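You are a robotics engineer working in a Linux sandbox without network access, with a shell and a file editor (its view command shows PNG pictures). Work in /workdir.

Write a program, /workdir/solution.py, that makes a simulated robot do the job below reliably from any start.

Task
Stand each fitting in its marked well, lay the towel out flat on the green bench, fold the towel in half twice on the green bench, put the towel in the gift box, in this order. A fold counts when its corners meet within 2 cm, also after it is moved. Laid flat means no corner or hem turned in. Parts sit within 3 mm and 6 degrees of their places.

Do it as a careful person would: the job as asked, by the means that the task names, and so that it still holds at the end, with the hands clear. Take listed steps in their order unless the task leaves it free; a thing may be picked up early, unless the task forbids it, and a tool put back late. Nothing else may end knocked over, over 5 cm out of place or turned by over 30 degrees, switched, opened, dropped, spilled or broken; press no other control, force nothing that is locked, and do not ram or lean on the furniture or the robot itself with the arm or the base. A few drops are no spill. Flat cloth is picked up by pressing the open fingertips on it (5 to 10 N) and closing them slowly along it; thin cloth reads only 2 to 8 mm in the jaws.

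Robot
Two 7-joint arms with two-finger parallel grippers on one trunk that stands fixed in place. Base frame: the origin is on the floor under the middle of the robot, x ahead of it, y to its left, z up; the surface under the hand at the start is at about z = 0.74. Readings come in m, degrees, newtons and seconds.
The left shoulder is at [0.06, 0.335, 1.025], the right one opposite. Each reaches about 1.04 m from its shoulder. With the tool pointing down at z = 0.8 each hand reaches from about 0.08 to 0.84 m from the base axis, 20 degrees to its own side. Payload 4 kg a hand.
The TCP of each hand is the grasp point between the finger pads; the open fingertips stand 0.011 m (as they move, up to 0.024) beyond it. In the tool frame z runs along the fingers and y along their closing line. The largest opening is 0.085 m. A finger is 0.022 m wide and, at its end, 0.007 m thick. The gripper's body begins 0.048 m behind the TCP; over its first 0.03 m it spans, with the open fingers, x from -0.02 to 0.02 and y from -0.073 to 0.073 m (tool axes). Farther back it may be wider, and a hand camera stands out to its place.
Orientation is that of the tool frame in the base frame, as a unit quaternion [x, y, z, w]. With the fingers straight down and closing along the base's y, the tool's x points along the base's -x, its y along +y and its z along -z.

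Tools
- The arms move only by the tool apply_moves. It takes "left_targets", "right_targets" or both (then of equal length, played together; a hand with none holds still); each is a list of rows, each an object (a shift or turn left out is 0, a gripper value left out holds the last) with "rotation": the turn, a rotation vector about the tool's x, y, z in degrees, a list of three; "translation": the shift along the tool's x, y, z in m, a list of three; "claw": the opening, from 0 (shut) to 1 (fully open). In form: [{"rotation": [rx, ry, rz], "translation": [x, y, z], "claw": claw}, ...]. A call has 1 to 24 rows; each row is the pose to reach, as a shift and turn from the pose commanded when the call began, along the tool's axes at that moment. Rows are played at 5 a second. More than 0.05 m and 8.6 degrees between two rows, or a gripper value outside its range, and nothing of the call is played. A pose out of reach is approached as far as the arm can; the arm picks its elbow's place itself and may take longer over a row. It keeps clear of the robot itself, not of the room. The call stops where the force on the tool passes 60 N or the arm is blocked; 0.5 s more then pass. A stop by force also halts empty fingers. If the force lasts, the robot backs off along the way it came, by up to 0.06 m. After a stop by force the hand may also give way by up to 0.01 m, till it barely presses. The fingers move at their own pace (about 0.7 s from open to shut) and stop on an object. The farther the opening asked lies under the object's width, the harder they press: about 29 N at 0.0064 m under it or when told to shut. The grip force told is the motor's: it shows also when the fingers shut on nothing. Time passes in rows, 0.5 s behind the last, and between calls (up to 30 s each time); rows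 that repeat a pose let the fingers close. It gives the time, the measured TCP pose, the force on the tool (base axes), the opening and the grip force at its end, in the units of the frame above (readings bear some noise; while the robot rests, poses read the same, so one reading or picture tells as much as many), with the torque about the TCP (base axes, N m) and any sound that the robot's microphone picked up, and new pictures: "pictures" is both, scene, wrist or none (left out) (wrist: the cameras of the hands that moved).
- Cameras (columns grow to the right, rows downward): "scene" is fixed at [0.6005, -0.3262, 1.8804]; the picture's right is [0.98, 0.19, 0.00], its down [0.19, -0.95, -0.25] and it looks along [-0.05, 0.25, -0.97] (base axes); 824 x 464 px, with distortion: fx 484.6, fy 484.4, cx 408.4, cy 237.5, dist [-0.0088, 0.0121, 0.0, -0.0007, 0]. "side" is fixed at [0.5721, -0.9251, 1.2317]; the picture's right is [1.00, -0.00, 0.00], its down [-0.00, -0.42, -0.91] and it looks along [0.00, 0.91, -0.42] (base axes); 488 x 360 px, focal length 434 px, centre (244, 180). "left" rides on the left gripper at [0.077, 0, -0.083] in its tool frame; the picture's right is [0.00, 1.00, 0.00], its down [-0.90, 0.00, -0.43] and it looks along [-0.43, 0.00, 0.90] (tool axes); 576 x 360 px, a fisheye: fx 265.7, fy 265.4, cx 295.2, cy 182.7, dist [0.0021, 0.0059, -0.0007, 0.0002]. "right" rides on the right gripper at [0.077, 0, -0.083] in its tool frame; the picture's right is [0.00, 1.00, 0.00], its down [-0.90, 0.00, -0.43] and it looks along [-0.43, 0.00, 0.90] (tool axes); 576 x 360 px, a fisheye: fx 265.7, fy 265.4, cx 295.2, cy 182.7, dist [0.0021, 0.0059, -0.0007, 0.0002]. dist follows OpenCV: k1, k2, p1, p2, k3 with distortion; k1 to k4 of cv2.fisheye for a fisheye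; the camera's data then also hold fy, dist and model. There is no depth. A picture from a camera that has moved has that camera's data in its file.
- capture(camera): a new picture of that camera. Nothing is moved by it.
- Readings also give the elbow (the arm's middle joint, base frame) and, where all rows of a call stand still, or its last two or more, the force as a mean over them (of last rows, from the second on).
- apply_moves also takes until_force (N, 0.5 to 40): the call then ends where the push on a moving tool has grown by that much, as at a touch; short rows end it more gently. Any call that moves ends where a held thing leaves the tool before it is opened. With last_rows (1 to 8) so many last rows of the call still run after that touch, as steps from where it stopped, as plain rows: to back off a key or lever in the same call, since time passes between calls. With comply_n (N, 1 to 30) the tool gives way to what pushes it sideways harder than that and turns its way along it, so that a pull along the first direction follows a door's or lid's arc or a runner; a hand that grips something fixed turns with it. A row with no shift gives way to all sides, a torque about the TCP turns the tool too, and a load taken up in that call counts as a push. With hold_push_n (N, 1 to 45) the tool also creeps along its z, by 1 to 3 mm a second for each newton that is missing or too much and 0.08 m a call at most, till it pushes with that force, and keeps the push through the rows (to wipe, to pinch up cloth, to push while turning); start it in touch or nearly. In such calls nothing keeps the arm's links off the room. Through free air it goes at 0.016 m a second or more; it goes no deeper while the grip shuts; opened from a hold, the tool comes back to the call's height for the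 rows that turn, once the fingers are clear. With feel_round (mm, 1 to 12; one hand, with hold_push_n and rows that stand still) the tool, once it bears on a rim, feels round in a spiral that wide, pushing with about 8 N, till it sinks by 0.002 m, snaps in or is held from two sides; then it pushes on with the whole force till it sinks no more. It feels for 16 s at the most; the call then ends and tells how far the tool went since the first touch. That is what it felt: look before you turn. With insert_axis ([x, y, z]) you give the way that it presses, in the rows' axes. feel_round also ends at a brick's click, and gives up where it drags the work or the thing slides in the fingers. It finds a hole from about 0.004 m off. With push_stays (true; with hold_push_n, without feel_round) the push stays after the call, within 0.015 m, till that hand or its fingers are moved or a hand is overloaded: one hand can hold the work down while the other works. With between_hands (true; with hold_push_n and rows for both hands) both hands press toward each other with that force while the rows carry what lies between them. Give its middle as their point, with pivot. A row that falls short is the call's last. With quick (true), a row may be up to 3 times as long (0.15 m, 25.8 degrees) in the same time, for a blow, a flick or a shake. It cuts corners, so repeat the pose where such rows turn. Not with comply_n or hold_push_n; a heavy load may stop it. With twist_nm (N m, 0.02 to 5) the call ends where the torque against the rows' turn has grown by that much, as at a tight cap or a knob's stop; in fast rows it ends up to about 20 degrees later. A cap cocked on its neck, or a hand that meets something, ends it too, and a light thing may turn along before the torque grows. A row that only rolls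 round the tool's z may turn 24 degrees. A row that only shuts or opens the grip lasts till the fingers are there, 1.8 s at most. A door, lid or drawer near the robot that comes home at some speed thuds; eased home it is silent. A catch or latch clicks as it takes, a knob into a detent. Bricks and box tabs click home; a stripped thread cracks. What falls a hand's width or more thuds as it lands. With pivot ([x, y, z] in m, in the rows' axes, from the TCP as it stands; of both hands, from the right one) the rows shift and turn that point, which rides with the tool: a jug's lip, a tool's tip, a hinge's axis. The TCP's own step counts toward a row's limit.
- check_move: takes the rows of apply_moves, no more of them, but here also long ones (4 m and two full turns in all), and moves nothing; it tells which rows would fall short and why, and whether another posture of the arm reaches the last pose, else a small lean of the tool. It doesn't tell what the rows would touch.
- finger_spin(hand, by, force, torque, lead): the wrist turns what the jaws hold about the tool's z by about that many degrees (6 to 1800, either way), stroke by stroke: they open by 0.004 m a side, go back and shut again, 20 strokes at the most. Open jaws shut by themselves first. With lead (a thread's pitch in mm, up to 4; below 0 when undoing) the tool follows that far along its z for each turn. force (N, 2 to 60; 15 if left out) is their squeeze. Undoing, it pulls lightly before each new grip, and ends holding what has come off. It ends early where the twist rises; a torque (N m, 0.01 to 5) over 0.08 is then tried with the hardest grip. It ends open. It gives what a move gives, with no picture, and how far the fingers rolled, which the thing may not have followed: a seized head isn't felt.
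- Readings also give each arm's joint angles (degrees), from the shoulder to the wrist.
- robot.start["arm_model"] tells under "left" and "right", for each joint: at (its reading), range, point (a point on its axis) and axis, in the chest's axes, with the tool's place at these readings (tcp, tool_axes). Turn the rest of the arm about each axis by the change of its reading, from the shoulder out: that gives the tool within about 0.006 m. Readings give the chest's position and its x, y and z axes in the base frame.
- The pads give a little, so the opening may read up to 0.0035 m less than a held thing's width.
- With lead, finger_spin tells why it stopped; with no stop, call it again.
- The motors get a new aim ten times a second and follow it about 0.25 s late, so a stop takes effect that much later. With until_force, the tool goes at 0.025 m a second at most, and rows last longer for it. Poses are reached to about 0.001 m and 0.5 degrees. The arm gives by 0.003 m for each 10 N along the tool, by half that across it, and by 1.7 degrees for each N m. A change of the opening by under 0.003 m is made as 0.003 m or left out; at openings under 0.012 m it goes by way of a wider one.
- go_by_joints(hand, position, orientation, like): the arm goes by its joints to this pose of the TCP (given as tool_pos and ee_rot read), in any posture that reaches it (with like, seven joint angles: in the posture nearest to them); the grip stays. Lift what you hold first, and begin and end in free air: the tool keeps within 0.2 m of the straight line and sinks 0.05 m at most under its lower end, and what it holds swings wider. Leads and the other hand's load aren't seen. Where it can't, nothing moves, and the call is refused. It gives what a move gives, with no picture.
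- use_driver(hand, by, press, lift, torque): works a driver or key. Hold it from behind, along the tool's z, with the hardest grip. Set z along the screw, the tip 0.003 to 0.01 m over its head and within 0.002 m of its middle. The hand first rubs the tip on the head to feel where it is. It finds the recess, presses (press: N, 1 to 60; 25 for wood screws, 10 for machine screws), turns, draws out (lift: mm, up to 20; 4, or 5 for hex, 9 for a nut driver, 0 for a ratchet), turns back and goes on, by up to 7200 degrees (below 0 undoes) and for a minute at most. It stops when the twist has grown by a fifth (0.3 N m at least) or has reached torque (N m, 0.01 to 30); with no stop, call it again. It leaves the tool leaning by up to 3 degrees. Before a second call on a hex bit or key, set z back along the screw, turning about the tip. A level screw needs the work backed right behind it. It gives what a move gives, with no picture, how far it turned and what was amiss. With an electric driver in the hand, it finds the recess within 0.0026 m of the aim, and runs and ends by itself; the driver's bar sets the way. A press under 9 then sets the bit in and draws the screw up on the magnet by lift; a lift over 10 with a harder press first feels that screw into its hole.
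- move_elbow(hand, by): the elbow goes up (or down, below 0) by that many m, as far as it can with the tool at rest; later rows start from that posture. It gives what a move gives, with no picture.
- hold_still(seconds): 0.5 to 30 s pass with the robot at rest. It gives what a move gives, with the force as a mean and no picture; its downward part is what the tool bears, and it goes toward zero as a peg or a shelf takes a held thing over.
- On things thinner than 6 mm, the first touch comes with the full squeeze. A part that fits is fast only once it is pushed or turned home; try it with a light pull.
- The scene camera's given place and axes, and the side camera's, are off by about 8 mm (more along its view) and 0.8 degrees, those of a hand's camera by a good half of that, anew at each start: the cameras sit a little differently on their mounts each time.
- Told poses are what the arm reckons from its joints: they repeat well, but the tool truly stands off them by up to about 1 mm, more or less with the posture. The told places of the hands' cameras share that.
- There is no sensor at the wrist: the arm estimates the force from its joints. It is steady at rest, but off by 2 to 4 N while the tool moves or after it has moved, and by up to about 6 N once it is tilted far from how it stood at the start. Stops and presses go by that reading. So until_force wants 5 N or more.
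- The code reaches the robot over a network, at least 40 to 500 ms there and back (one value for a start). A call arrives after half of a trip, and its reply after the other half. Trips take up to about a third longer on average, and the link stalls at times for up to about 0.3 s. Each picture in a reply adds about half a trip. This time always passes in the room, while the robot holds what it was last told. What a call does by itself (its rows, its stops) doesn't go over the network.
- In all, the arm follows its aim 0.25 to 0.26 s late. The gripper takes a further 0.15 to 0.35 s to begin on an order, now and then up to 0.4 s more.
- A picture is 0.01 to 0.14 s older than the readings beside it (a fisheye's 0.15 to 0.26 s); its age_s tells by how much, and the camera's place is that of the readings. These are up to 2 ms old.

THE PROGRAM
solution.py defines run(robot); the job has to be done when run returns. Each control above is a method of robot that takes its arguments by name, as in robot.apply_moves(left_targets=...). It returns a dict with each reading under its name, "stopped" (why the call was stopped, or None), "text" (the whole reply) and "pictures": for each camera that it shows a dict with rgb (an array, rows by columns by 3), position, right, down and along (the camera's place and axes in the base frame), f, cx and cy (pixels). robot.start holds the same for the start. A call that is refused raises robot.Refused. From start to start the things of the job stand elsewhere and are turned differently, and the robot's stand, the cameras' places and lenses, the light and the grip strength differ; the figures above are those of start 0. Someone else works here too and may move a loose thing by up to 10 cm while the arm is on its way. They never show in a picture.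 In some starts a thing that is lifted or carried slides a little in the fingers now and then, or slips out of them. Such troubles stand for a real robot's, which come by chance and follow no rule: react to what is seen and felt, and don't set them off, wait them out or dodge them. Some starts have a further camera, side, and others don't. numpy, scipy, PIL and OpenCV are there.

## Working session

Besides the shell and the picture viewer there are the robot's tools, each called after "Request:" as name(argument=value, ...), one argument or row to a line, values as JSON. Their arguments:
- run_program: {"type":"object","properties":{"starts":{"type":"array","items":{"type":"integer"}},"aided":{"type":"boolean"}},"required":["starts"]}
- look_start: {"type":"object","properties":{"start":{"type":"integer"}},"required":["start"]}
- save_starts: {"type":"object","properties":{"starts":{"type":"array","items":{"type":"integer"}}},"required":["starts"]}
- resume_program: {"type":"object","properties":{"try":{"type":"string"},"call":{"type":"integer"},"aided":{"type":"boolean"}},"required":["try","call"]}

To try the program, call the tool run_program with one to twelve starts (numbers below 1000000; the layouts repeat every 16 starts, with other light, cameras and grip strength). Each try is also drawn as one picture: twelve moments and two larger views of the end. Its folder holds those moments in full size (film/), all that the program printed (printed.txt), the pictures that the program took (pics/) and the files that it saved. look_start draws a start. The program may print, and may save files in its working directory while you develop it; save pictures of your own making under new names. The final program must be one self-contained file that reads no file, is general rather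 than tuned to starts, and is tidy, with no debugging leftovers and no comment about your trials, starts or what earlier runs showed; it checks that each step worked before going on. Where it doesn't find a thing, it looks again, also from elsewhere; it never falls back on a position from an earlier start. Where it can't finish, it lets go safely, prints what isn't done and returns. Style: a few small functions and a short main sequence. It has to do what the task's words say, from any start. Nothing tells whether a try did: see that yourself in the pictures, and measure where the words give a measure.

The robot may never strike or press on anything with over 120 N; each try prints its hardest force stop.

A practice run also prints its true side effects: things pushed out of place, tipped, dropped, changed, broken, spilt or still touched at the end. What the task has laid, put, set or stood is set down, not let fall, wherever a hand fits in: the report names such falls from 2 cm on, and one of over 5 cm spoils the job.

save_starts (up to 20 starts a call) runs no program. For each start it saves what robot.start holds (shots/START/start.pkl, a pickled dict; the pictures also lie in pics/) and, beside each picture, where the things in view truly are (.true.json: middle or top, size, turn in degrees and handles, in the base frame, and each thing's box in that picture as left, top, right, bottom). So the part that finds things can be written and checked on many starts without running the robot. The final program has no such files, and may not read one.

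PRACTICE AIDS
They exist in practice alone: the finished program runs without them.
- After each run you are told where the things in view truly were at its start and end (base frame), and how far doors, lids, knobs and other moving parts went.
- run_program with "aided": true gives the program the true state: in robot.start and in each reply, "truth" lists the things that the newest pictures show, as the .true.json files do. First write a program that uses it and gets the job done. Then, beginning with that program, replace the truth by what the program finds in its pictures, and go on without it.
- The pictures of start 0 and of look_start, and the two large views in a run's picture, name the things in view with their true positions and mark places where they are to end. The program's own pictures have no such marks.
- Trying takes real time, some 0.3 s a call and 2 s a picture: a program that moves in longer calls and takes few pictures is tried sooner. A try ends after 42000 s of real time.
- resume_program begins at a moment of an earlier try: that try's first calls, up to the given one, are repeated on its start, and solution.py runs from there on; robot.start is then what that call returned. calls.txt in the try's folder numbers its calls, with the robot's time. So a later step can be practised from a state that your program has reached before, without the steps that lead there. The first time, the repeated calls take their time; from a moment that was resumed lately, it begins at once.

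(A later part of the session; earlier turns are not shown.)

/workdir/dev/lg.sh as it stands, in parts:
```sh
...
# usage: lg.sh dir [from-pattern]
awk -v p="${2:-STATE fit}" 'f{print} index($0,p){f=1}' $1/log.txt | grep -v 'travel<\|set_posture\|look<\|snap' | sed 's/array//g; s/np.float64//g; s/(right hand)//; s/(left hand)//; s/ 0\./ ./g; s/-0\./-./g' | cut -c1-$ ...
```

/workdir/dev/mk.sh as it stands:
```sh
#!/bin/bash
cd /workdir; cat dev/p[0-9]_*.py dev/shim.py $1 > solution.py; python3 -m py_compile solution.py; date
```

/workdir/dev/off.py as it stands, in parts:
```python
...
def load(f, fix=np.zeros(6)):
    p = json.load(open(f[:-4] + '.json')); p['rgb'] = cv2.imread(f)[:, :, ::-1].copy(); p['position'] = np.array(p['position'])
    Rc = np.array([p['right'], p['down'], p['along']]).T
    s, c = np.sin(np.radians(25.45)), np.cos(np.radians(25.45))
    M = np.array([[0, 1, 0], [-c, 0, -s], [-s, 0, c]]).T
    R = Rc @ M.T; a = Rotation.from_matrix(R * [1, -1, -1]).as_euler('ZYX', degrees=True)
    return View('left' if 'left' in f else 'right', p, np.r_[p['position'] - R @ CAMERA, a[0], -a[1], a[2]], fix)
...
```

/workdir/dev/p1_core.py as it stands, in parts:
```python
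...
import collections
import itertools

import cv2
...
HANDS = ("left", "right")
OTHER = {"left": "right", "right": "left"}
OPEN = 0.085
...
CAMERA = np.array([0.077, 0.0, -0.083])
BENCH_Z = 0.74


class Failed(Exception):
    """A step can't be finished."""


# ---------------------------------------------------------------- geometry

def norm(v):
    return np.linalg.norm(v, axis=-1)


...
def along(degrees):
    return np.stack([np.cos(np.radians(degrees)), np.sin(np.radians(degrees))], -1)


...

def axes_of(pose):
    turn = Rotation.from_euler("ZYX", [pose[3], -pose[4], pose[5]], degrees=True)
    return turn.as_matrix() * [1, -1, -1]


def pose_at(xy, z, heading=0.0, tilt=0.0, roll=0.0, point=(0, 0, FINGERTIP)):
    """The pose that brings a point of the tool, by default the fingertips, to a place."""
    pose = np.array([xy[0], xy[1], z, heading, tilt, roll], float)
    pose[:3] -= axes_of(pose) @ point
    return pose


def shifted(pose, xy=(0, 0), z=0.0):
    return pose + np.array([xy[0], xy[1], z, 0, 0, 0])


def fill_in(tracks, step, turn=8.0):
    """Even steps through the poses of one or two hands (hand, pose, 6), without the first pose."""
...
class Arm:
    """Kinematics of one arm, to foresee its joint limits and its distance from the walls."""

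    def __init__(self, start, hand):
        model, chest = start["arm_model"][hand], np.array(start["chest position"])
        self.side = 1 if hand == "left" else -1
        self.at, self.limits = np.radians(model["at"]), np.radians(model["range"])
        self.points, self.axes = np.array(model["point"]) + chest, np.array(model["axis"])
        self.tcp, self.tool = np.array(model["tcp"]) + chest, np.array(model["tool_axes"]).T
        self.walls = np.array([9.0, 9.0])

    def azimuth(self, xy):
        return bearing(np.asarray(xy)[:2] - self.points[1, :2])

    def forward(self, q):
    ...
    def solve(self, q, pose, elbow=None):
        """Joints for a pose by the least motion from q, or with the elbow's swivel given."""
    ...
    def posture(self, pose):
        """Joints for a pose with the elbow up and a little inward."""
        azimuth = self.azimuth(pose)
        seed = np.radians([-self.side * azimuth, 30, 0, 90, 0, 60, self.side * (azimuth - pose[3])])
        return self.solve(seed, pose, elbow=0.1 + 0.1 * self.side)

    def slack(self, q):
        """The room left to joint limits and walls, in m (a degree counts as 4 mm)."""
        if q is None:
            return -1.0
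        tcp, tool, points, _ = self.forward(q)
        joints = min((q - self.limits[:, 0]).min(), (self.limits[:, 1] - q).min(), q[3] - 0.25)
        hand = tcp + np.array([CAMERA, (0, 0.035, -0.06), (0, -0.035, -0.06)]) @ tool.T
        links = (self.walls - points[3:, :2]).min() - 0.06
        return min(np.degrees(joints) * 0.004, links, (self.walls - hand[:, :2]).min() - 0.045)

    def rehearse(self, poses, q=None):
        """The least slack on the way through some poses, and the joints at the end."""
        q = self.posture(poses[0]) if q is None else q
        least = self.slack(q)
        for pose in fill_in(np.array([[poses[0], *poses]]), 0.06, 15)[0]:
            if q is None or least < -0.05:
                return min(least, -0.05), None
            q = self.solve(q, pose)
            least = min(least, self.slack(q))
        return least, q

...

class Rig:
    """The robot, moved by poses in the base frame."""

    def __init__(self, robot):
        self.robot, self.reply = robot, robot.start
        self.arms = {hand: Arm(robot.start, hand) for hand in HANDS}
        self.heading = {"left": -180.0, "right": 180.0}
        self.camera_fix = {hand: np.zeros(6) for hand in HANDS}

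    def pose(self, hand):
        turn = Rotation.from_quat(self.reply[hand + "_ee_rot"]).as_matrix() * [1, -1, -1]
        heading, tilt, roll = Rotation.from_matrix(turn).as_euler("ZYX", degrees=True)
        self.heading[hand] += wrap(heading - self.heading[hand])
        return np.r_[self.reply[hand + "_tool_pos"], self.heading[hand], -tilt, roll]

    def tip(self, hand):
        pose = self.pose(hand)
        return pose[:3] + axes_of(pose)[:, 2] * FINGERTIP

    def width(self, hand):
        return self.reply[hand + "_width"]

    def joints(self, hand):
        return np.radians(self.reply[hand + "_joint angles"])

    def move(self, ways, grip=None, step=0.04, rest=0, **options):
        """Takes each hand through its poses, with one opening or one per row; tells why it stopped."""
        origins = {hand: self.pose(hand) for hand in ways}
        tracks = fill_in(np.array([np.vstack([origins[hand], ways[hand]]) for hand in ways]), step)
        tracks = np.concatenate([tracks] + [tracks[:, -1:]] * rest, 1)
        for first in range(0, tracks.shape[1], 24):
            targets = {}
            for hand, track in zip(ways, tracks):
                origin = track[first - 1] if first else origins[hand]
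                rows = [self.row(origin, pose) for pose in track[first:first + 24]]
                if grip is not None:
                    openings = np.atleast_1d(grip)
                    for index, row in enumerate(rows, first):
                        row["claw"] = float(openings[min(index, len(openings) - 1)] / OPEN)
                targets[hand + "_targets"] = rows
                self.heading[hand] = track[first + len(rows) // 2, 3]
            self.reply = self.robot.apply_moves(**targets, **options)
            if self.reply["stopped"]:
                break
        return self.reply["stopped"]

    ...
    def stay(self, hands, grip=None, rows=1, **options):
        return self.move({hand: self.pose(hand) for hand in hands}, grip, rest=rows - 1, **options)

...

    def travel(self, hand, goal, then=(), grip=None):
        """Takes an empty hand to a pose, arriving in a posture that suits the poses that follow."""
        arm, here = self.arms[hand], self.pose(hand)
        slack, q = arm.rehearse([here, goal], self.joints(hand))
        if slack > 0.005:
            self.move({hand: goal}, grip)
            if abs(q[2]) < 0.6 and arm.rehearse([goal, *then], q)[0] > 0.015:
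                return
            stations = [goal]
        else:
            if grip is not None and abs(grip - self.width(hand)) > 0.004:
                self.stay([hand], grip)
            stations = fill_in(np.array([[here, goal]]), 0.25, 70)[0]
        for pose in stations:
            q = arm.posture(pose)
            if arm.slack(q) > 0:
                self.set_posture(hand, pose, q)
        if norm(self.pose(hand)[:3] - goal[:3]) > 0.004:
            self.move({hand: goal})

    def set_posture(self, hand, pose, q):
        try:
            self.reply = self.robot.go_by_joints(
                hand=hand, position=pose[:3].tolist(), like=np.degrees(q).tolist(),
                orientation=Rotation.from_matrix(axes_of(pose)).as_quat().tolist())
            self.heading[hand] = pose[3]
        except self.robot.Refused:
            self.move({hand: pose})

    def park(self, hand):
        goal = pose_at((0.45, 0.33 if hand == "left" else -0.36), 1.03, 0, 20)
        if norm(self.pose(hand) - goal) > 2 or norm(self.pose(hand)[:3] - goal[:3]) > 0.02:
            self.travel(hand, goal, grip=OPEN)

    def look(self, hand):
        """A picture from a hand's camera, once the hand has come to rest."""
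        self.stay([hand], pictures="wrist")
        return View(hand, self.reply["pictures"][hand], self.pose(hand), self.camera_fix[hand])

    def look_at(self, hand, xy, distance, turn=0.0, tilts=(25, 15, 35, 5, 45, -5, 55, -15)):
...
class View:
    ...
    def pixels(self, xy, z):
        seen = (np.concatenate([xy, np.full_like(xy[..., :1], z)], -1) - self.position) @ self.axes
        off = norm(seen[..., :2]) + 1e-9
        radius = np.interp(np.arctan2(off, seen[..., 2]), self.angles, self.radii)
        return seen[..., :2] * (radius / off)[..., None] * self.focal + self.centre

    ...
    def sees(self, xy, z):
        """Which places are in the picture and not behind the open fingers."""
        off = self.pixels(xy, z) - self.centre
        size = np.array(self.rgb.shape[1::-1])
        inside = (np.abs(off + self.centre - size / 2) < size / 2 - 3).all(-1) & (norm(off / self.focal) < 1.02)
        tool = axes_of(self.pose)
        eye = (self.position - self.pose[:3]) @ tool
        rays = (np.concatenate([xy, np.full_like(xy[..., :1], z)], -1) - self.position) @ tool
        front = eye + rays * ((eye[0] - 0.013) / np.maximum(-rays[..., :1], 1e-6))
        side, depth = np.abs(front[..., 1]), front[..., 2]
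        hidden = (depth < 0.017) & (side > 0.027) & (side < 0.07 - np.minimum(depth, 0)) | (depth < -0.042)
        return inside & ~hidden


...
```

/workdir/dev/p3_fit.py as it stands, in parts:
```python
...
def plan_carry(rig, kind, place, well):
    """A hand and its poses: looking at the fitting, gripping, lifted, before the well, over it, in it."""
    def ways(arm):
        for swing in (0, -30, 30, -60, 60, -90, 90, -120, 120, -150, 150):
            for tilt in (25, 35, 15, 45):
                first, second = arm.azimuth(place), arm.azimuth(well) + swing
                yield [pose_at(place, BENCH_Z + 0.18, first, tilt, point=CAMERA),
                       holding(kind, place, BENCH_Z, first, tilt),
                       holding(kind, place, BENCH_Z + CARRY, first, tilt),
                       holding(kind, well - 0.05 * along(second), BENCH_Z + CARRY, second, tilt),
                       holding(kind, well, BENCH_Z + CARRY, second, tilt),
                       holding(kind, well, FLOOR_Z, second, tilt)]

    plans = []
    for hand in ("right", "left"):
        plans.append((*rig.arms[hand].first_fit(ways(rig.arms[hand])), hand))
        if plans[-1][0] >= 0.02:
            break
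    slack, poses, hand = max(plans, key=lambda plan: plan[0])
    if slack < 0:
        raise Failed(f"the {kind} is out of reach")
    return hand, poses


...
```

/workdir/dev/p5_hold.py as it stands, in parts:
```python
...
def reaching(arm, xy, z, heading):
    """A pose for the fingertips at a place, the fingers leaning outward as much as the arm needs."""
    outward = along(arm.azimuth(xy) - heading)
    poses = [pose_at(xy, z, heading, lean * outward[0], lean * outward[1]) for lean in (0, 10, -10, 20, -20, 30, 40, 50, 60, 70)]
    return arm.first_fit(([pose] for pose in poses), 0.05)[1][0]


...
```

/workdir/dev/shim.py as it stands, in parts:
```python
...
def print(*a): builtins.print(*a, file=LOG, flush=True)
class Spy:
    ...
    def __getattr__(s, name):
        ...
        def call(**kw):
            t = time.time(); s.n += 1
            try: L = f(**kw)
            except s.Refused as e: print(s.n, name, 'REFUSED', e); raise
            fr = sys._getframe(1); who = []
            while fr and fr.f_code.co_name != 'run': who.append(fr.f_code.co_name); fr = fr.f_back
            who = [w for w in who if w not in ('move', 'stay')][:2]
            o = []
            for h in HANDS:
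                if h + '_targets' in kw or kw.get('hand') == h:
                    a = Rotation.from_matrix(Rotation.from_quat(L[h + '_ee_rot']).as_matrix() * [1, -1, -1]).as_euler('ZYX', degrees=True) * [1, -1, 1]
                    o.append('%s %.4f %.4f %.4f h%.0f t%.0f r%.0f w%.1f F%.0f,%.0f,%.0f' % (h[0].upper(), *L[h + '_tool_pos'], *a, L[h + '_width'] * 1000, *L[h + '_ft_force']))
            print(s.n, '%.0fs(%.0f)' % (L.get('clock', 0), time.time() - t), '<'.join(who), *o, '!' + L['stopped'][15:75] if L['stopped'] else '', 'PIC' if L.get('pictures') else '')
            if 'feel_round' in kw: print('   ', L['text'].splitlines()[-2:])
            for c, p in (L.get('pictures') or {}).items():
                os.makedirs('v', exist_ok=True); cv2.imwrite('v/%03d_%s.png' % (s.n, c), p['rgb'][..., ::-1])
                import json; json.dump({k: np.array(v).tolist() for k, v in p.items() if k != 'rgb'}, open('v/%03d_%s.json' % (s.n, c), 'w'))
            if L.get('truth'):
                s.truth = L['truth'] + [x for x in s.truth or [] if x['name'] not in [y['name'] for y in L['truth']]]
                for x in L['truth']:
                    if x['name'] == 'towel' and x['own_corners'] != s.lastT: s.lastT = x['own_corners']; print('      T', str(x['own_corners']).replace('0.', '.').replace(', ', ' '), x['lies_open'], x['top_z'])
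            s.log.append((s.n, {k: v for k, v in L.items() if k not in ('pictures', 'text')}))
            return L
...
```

View /tmp/t.png

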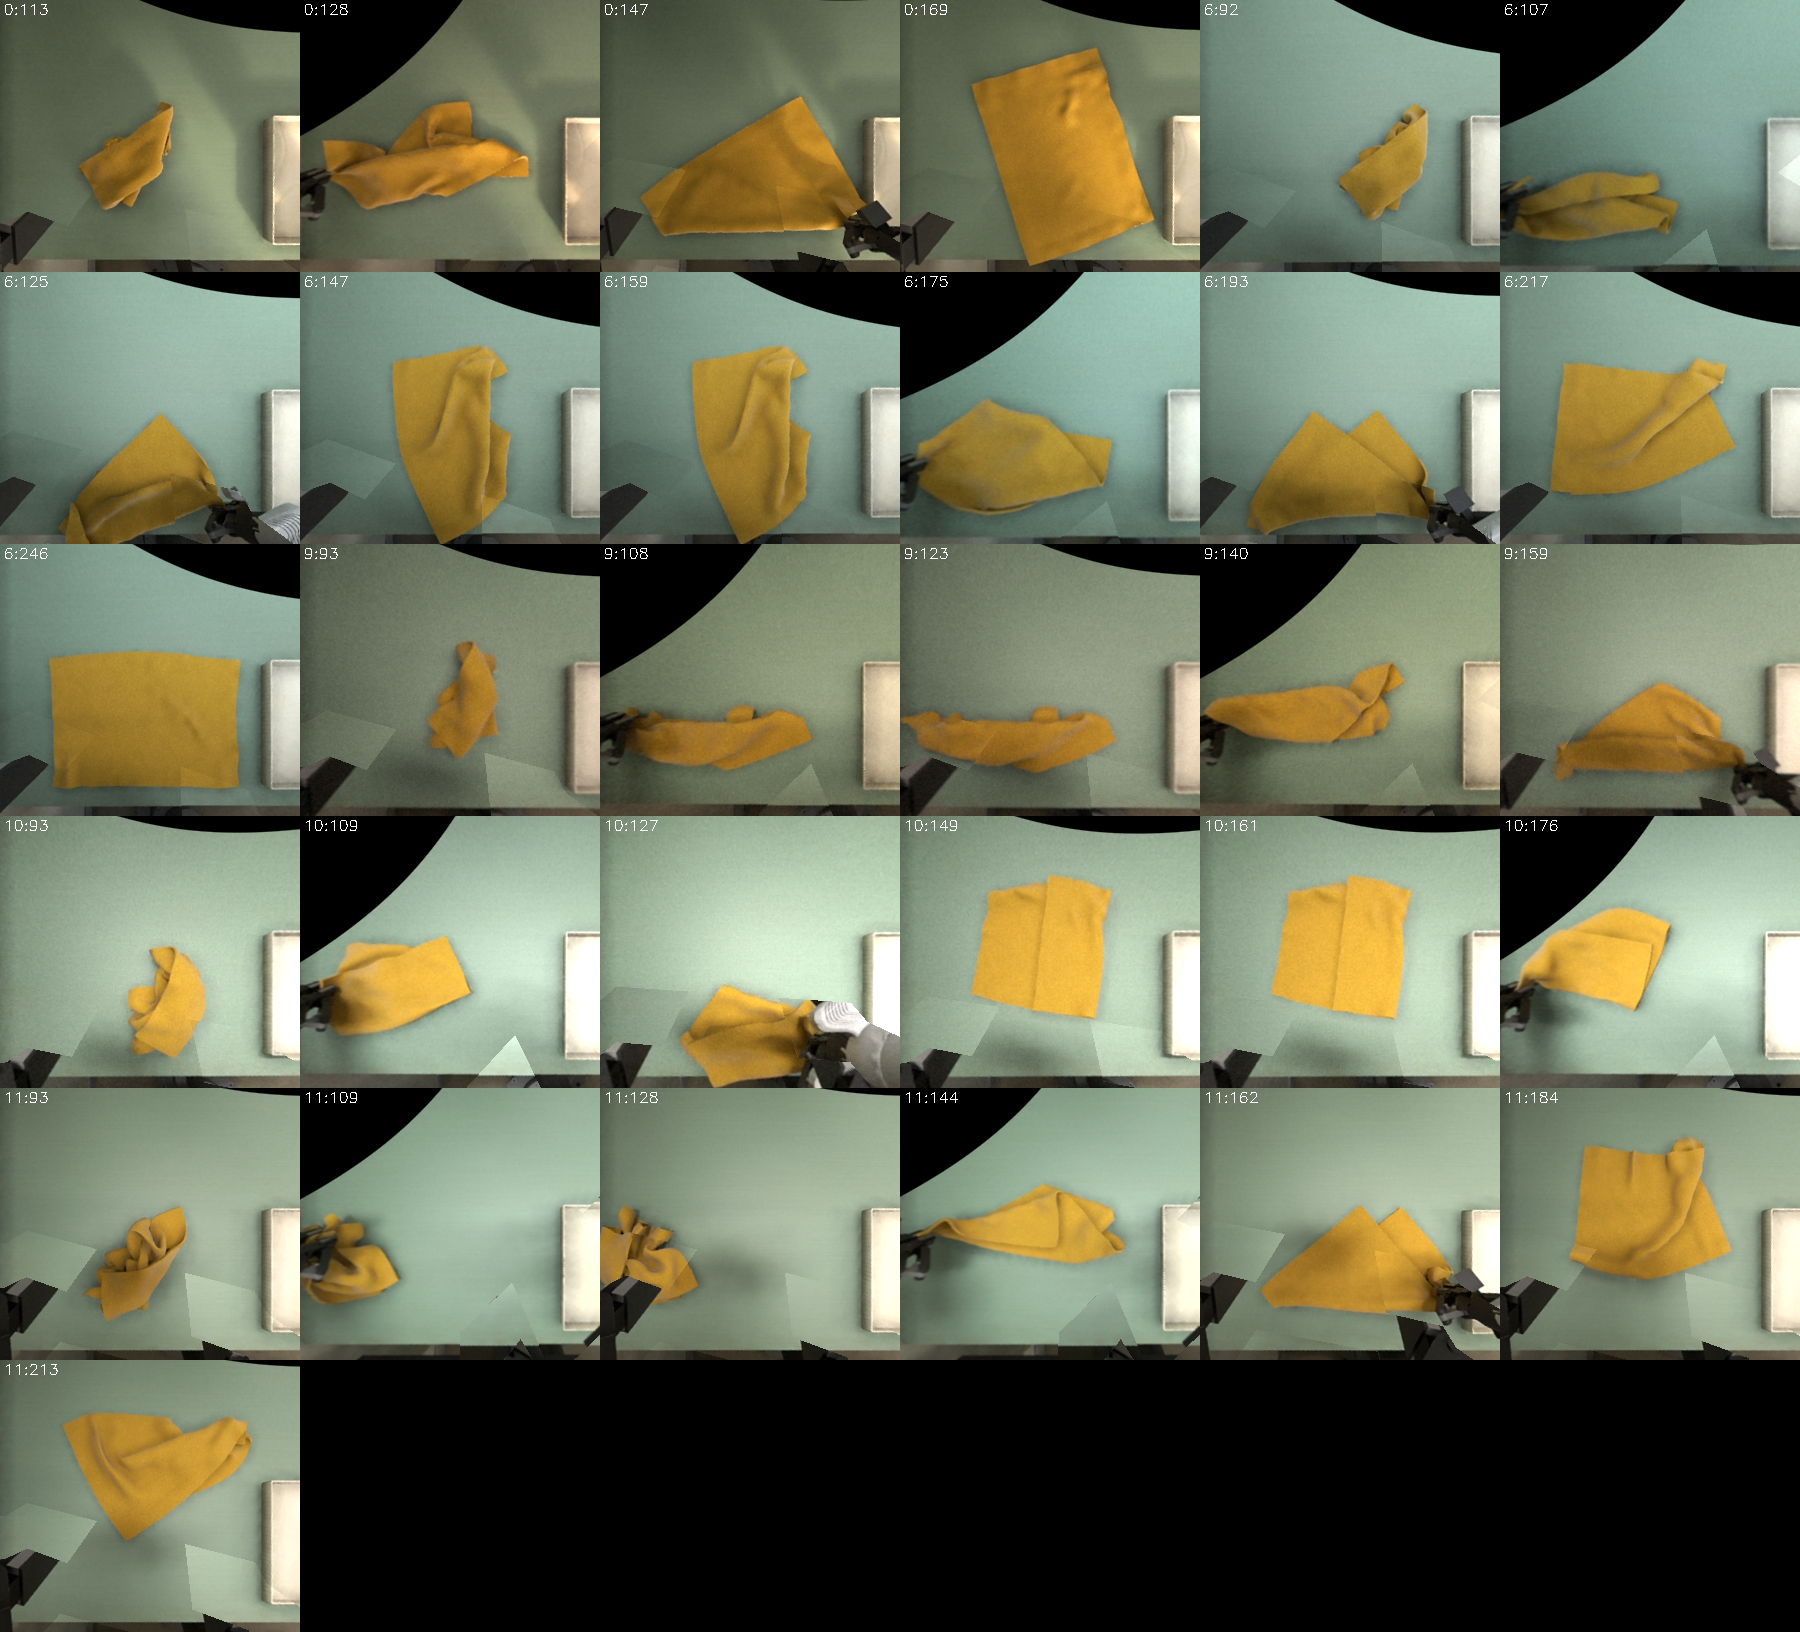

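View /tmp/m.png

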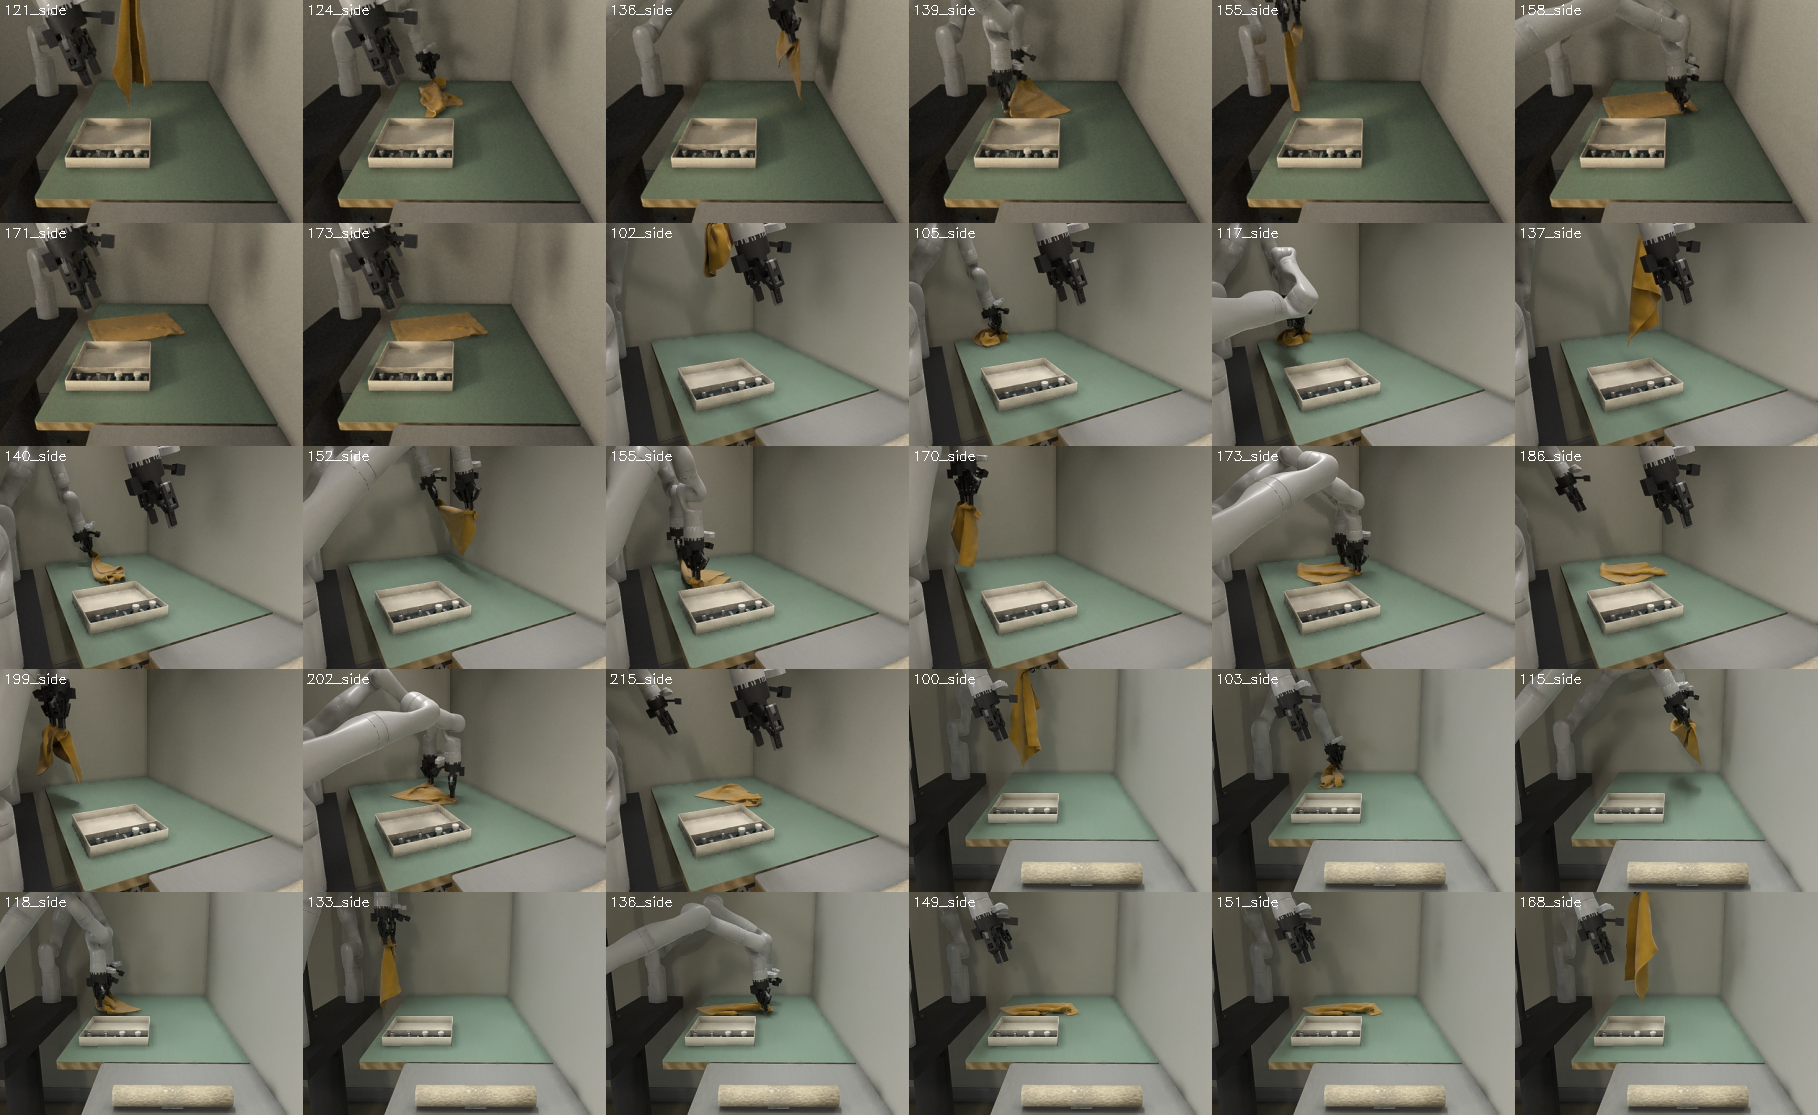

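```bash
cd /workdir; python3 - <<'E'
p='dev/p1_core.py'; s=open(p).read()
a=s.index('class Failed'); b=s.index('# ---------------------------------------------------------------- geometry')
s=s[:a]+'''class Failed(Exception):
    """The job can't be finished."""


class Mishap(Exception):
    """A step went wrong and has to be begun again."""


'''+s[b:]
s=s.replace('BENCH_Z = 0.74\n','''BENCH_Z = 0.74
HAND_BALLS = np.array([(0, 0, 0, 0.025), (0, 0.04, -0.04, 0.033), (0, -0.04, -0.04, 0.033), (0, 0, -0.09, 0.045),
                       (0, 0, -0.16, 0.048), (0, 0, -0.23, 0.05), (0.077, 0, -0.09, 0.04)])
''',1)
s=s.replace('''"""Kinematics of one arm, to foresee its joint limits and its distance from the walls."""''','''"""Kinematics of one arm, to foresee its joint limits and its distance from walls and the other arm."""''')
s=s.replace("self.walls = np.array([9.0, 9.0])\n","self.walls, self.other = np.array([9.0, 9.0]), None\n")
a=s.index('    def slack(self, q):'); b=s.index('    def rehearse(self, poses')
s=s[:a]+'''    def balls(self, q):
        """Balls (x, y, z, radius) that cover the arm; the first seven are its links."""
        tcp, tool, points, _ = self.forward(q)
        links = np.vstack([np.linspace(*points[[1, 3]], 5)[2:], np.linspace(*points[[3, 5]], 5)[1:]])
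        return np.vstack([np.c_[links, np.full(7, 0.06)], np.c_[tcp + HAND_BALLS[:, :3] @ tool.T, HAND_BALLS[:, 3]]])

    def clearance(self, q, other):
        own = self.balls(q)
        apart = norm(own[:, None, :3] - other[:, :3]) - own[:, 3:] - other[:, 3]
        return min(apart.min(), (self.walls - own[:, :2] - own[:, 3:]).min(), own[:7, 2].min() - BENCH_Z - 0.11)

    def slack(self, q, other=None):
        """The room left to joint limits and obstacles, in m (a degree counts as 4 mm)."""
        if q is None:
            return -1.0
        joints = min((q - self.limits[:, 0]).min(), (self.limits[:, 1] - q).min(), q[3] - 0.25)
        return min(np.degrees(joints) * 0.004, self.clearance(q, self.other if other is None else other))

'''+s[b:]
a=s.index('class Rig:'); b=s.index('    def pose(self, hand):')
s=s[:a]+'''class Rig:
    """The robot, moved by poses in the base frame."""

    def __init__(self, robot):
        self.robot = robot
        self.arms = {hand: Arm(robot.start, hand) for hand in HANDS}
        self.heading = {"left": -180.0, "right": 180.0}
        self.camera_fix = {hand: np.zeros(6) for hand in HANDS}
        self.note(robot.start)

    def note(self, reply):
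        self.reply = reply
        for hand, arm in self.arms.items():
            self.arms[OTHER[hand]].other = arm.balls(self.joints(hand))

'''+s[b:]
a=s.index('    def move(self, ways'); b=s.index('        for first in range(0, tracks.shape[1], 24):')
s=s[:a]+'''    def tracks(self, ways, step):
        return fill_in(np.array([np.vstack([self.pose(hand), ways[hand]]) for hand in ways]), step)

    def rehearse(self, ways, measure=Arm.slack):
        """The least slack, or clearance, at the start and on the way of some hands that move together."""
        joints, least = {hand: self.joints(hand) for hand in HANDS}, []
        for poses in [(), *self.tracks(ways, 0.04).swapaxes(0, 1)]:
            joints.update({hand: self.arms[hand].solve(joints[hand], pose) for hand, pose in zip(ways, poses)})
            if any(q is None for q in joints.values()):
                return least[0], -1.0
            least.append(min(measure(self.arms[hand], joints[hand], self.arms[OTHER[hand]].balls(joints[OTHER[hand]]))
                             for hand in ways))
        return least[0], min(least)

    def move(self, ways, grip=None, step=0.04, rest=0, ease=False, **options):
        """Takes each hand through its poses, with one opening or one per row; tells why it stopped."""
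        first, least = self.rehearse(ways, Arm.clearance)
        if least < min(first - 0.003, -0.005):
            raise Mishap("a move would leave an arm no room")
        origins = {hand: self.pose(hand) for hand in ways}
        tracks = self.tracks(ways, step)
        if ease:
            padded = np.concatenate([np.array([*origins.values()])[:, None]] * 5 + [tracks] + [tracks[:, -1:]] * 5, 1)
            tracks = np.lib.stride_tricks.sliding_window_view(padded, 6, axis=1).mean(-1)
        tracks = np.concatenate([tracks] + [tracks[:, -1:]] * rest, 1)
'''+s[b:]
s=s.replace("self.reply = self.robot.apply_moves(**targets, **options)","self.note(self.robot.apply_moves(**targets, **options))")
a=s.index('    def travel(self, hand'); b=s.index('    def look(self, hand):')
s=s[:a]+'''    def travel(self, hand, goal, then=(), grip=None):
        """Takes an empty hand to a pose, arriving in a posture that suits the poses that follow."""
        arm, here = self.arms[hand], self.pose(hand)
        needed = min(0.01, arm.slack(self.joints(hand)) - 0.003)
        aside = shifted((here + goal) / 2, (0, 0.12 * arm.side))
        for route in ([goal], [aside, goal], [shifted(aside, (-0.12, 0), 0.05), goal]):
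            slack, q = arm.rehearse([here, *route], self.joints(hand))
            if slack > needed:
                if self.move({hand: route}, grip):
                    raise Mishap("a hand was stopped on its way")
                if abs(q[2]) > 0.6 or arm.rehearse([goal, *then], q)[0] < 0.015:
                    self.set_posture(hand, goal)
                return
        if grip is not None and abs(grip - self.width(hand)) > 0.004:
            self.stay([hand], grip)
        for pose in [here, *fill_in(np.array([[here, goal]]), 0.25, 70)[0]]:
            self.set_posture(hand, pose)
        if norm(self.pose(hand)[:3] - goal[:3]) > 0.004:
            self.move({hand: goal})

    def set_posture(self, hand, pose):
        """Goes to a pose by the joints, into the arm's usual posture, if there is room for that."""
        arm, now = self.arms[hand], self.joints(hand)
        q = arm.posture(pose)
        if arm.slack(q) < 0 or np.abs(q - now).max() < 0.15:
            return
        if min(arm.clearance(between, arm.other) for between in np.linspace(now, q, 12)[1:]) > 0.005:
            with contextlib.suppress(self.robot.Refused):
                self.note(self.robot.go_by_joints(
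                    hand=hand, position=pose[:3].tolist(), like=np.degrees(q).tolist(),
                    orientation=Rotation.from_matrix(axes_of(pose)).as_quat().tolist()))
                self.heading[hand] = pose[3]

    def park(self, hand):
        goal = pose_at((0.34, 0.36), 1.08) if hand == "left" else pose_at((0.42, -0.36), 1.05, 0, 10)
        if norm(self.pose(hand) - goal) > 2 or norm(self.pose(hand)[:3] - goal[:3]) > 0.02:
            self.travel(hand, goal, grip=OPEN)

'''+s[b:]
s=s.replace('import itertools\n','import contextlib\nimport itertools\n')
s=s.replace('''        seen = (np.concatenate([xy, np.full_like(xy[..., :1], z)], -1) - self.position) @ self.axes''','''        seen = (raised(xy, z) - self.position) @ self.axes''')
s=s.replace('''        rays = (np.concatenate([xy, np.full_like(xy[..., :1], z)], -1) - self.position) @ tool''','''        rays = (raised(xy, z) - self.position) @ tool''')
s=s.replace('def axes_of(pose):','def raised(xy, z):\n    return np.concatenate([xy, np.broadcast_to(z, xy.shape[:-1])[..., None]], -1)\n\n\ndef axes_of(pose):')
open(p,'w').write(s)
p='dev/p3_fit.py'; s=open(p).read()
s=s.replace('''    for hand in ("right", "left"):
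        plans.append(''','''    for hand in ("right", "left"):
        rig.park(OTHER[hand])
        plans.append(''')
open(p,'w').write(s)
p='dev/shim.py'; s=open(p).read()
s=s.replace("s.log.append((s.n, {k: v for k, v in L.items() if k not in ('pictures', 'text')}))","if name != 'capture': s.log.append((s.n, {k: v for k, v in L.items() if k not in ('pictures', 'text')}))")
open(p,'w').write(s)
E
cat > /tmp/t6.py <<'E'
exec(open('/workdir/dev/off.py').read())
class R: pass
r=R(); r.start=pickle.load(open(f'/workdir/shots/11/start.pkl','rb')); rig=Rig(r)
L=dict(pickle.load(open('/workdir/runs/006_start11/log.pkl','rb')))
for n in (113,114,118,119,120,121):
    rig.note(L[n]); a=rig.arms['left']; print(n,'%.3f'%a.clearance(rig.joints('left'),a.other), L[n]['left_elbow'], a.forward(rig.joints('left'))[2][[3,5]].round(3).tolist())
print(np.degrees(a.limits).round().tolist())
rig.note(r.start)
for h in HANDS: rig.arms[OTHER[h]].other=np.array([[9,9,9,0.]])
for cx,cy in ((.485,.02),(.485,.12),(.635,.02),(.635,.12)):
    P=np.array([min(cx+.12,.66),cy-.08])
    for h in HANDS:
        a=rig.arms[h]; a.walls=np.array([cx+.3,cy+.465]); az=a.azimuth(P)
        p=reaching(a,P,1.39,az); print(cx,cy,h,'hold',p[3:].round(),'%.3f'%a.slack(a.posture(p)))
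        for z,back in ((.94,0),(.94,.1),(1.07,.18),(1.15,0),(1.15,.1)):
            print('     z',z,'back',back,[(t,round(a.slack(a.posture(pose_at(P-back*along(az+t),z,az+t,80))),2)) for t in (-60,-40,-20,0,20,40,60)])
E
python3 /tmp/t6.py 2>&1 | sed 's/np.float64//g'
```

```text
113 -0.028 [0.256, 0.392, 1.3919] [[0.256, 0.392, 1.392], [0.352, 0.414, 1.094]]
114 -0.022 [0.256, 0.392, 1.3919] [[0.256, 0.392, 1.392], [0.352, 0.414, 1.094]]
118 -0.022 [0.256, 0.393, 1.3918] [[0.256, 0.392, 1.392], [0.352, 0.415, 1.093]]
119 -0.026 [0.162, 0.3751, 1.4311] [[0.162, 0.375, 1.431], [0.351, 0.414, 1.183]]
120 -0.026 [0.1041, 0.3481, 1.443] [[0.103, 0.348, 1.443], [0.361, 0.396, 1.27]]
121 -0.026 [0.1031, 0.348, 1.4431] [[0.103, 0.347, 1.443], [0.36, 0.396, 1.27]]
[[-175.0, 175.0], [-126.0, 126.0], [-175.0, 175.0], [2.0, 145.0], [-175.0, 175.0], [-117.0, 117.0], [-175.0, 175.0]]
0.485 0.02 left hold [-36.  50.   0.] 0.062
     z 0.94 back 0 [(-60, (0.09)), (-40, (0.09)), (-20, (0.04)), (0, (0.07)), (20, (-0.02)), (40, (0.07)), (60, (0.15))]
     z 0.94 back 0.1 [(-60, (0.06)), (-40, (0.07)), (-20, (0.0)), (0, (-0.0)), (20, (-0.05)), (40, (0.06)), (60, (0.14))]
     z 1.07 back 0.18 [(-60, (-0.02)), (-40, (-0.01)), (-20, (0.03)), (0, (-0.04)), (20, (0.02)), (40, (0.14)), (60, (0.1))]
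     z 1.15 back 0 [(-60, (0.09)), (-40, (0.12)), (-20, (0.12)), (0, (0.11)), (20, (0.12)), (40, (0.18)), (60, (0.15))]
     z 1.15 back 0.1 [(-60, (0.06)), (-40, (0.07)), (-20, (0.08)), (0, (0.04)), (20, (0.08)), (40, (0.17)), (60, (0.11))]
0.485 0.02 right hold [27. 50.  0.] 0.126
     z 0.94 back 0 [(-60, (0.12)), (-40, (0.05)), (-20, (-0.01)), (0, (0.03)), (20, (-0.01)), (40, (0.05)), (60, (0.11))]
     z 0.94 back 0.1 [(-60, (0.11)), (-40, (0.04)), (-20, (-0.06)), (0, (-0.05)), (20, (-0.05)), (40, (0.04)), (60, (0.11))]
     z 1.07 back 0.18 [(-60, (0.07)), (-40, (0.12)), (-20, (-0.0)), (0, (-0.08)), (20, (0.0)), (40, (0.12)), (60, (0.06))]
     z 1.15 back 0 [(-60, (0.12)), (-40, (0.16)), (-20, (0.09)), (0, (0.07)), (20, (0.09)), (40, (0.13)), (60, (0.11))]
     z 1.15 back 0.1 [(-60, (0.08)), (-40, (0.14)), (-20, (0.05)), (0, (0.01)), (20, (0.05)), (40, (0.14)), (60, (0.08))]
0.485 0.12 left hold [-28.  50.   0.] 0.120
     z 0.94 back 0 [(-60, (0.1)), (-40, (0.06)), (-20, (0.02)), (0, (0.03)), (20, (-0.04)), (40, (0.04)), (60, (0.13))]
     z 0.94 back 0.1 [(-60, (0.06)), (-40, (0.05)), (-20, (-0.03)), (0, (-0.04)), (20, (-0.07)), (40, (0.04)), (60, (0.13))]
     z 1.07 back 0.18 [(-60, (-0.02)), (-40, (0.01)), (-20, (0.0)), (0, (-0.07)), (20, (-0.0)), (40, (0.12)), (60, (0.09))]
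     z 1.15 back 0 [(-60, (0.1)), (-40, (0.13)), (-20, (0.1)), (0, (0.07)), (20, (0.1)), (40, (0.16)), (60, (0.14))]
     z 1.15 back 0.1 [(-60, (0.06)), (-40, (0.09)), (-20, (0.05)), (0, (0.01)), (20, (0.05)), (40, (0.14)), (60, (0.11))]
0.485 0.12 right hold [35. 50.  0.] 0.075
     z 0.94 back 0 [(-60, (0.14)), (-40, (0.07)), (-20, (0.01)), (0, (0.07)), (20, (0.01)), (40, (0.07)), (60, (0.09))]
     z 0.94 back 0.1 [(-60, (0.11)), (-40, (0.06)), (-20, (-0.03)), (0, (-0.01)), (20, (-0.03)), (40, (0.06)), (60, (0.09))]
     z 1.07 back 0.18 [(-60, (0.07)), (-40, (0.13)), (-20, (0.02)), (0, (-0.05)), (20, (0.02)), (40, (0.13)), (60, (0.07))]
     z 1.15 back 0 [(-60, (0.13)), (-40, (0.18)), (-20, (0.12)), (0, (0.1)), (20, (0.13)), (40, (0.13)), (60, (0.09))]
     z 1.15 back 0.1 [(-60, (0.09)), (-40, (0.17)), (-20, (0.08)), (0, (0.04)), (20, (0.08)), (40, (0.15)), (60, (0.09))]
0.635 0.02 left hold [-33.  60.   0.] 0.121
     z 0.94 back 0 [(-60, (0.12)), (-40, (0.11)), (-20, (0.06)), (0, (0.11)), (20, (-0.0)), (40, (0.09)), (60, (0.15))]
     z 0.94 back 0.1 [(-60, (0.06)), (-40, (0.08)), (-20, (0.02)), (0, (0.03)), (20, (-0.03)), (40, (0.08)), (60, (0.14))]
     z 1.07 back 0.18 [(-60, (-0.02)), (-40, (-0.0)), (-20, (0.05)), (0, (-0.01)), (20, (0.05)), (40, (0.15)), (60, (0.1))]
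     z 1.15 back 0 [(-60, (0.11)), (-40, (0.12)), (-20, (0.13)), (0, (0.14)), (20, (0.13)), (40, (0.2)), (60, (0.15))]
     z 1.15 back 0.1 [(-60, (0.06)), (-40, (0.08)), (-20, (0.11)), (0, (0.07)), (20, (0.11)), (40, (0.2)), (60, (0.12))]
0.635 0.02 right hold [25. 50.  0.] 0.076
     z 0.94 back 0 [(-60, (0.14)), (-40, (0.07)), (-20, (0.01)), (0, (0.06)), (20, (0.01)), (40, (0.07)), (60, (0.14))]
     z 0.94 back 0.1 [(-60, (0.11)), (-40, (0.06)), (-20, (-0.03)), (0, (-0.01)), (20, (-0.03)), (40, (0.06)), (60, (0.11))]
     z 1.07 back 0.18 [(-60, (0.07)), (-40, (0.13)), (-20, (0.02)), (0, (-0.05)), (20, (0.02)), (40, (0.13)), (60, (0.07))]
     z 1.15 back 0 [(-60, (0.13)), (-40, (0.19)), (-20, (0.12)), (0, (0.1)), (20, (0.13)), (40, (0.19)), (60, (0.12))]
     z 1.15 back 0.1 [(-60, (0.09)), (-40, (0.17)), (-20, (0.08)), (0, (0.04)), (20, (0.08)), (40, (0.16)), (60, (0.09))]
0.635 0.12 left hold [-26.  50.   0.] 0.067
     z 0.94 back 0 [(-60, (0.11)), (-40, (0.09)), (-20, (0.04)), (0, (0.07)), (20, (-0.02)), (40, (0.07)), (60, (0.15))]
     z 0.94 back 0.1 [(-60, (0.06)), (-40, (0.07)), (-20, (0.0)), (0, (-0.0)), (20, (-0.05)), (40, (0.06)), (60, (0.14))]
     z 1.07 back 0.18 [(-60, (-0.02)), (-40, (0.02)), (-20, (0.03)), (0, (-0.04)), (20, (0.02)), (40, (0.14)), (60, (0.1))]
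     z 1.15 back 0 [(-60, (0.1)), (-40, (0.18)), (-20, (0.13)), (0, (0.1)), (20, (0.12)), (40, (0.2)), (60, (0.15))]
     z 1.15 back 0.1 [(-60, (0.06)), (-40, (0.09)), (-20, (0.08)), (0, (0.04)), (20, (0.08)), (40, (0.17)), (60, (0.11))]
0.635 0.12 right hold [32. 60.  0.] 0.131
     z 0.94 back 0 [(-60, (0.14)), (-40, (0.1)), (-20, (0.02)), (0, (0.1)), (20, (0.02)), (40, (0.1)), (60, (0.14))]
     z 0.94 back 0.1 [(-60, (0.12)), (-40, (0.08)), (-20, (-0.01)), (0, (0.03)), (20, (-0.0)), (40, (0.08)), (60, (0.11))]
     z 1.07 back 0.18 [(-60, (0.08)), (-40, (0.15)), (-20, (0.04)), (0, (-0.02)), (20, (0.05)), (40, (0.15)), (60, (0.07))]
     z 1.15 back 0 [(-60, (0.13)), (-40, (0.22)), (-20, (0.14)), (0, (0.13)), (20, (0.14)), (40, (0.21)), (60, (0.13))]
     z 1.15 back 0.1 [(-60, (0.1)), (-40, (0.18)), (-20, (0.1)), (0, (0.07)), (20, (0.1)), (40, (0.17)), (60, (0.09))]
```

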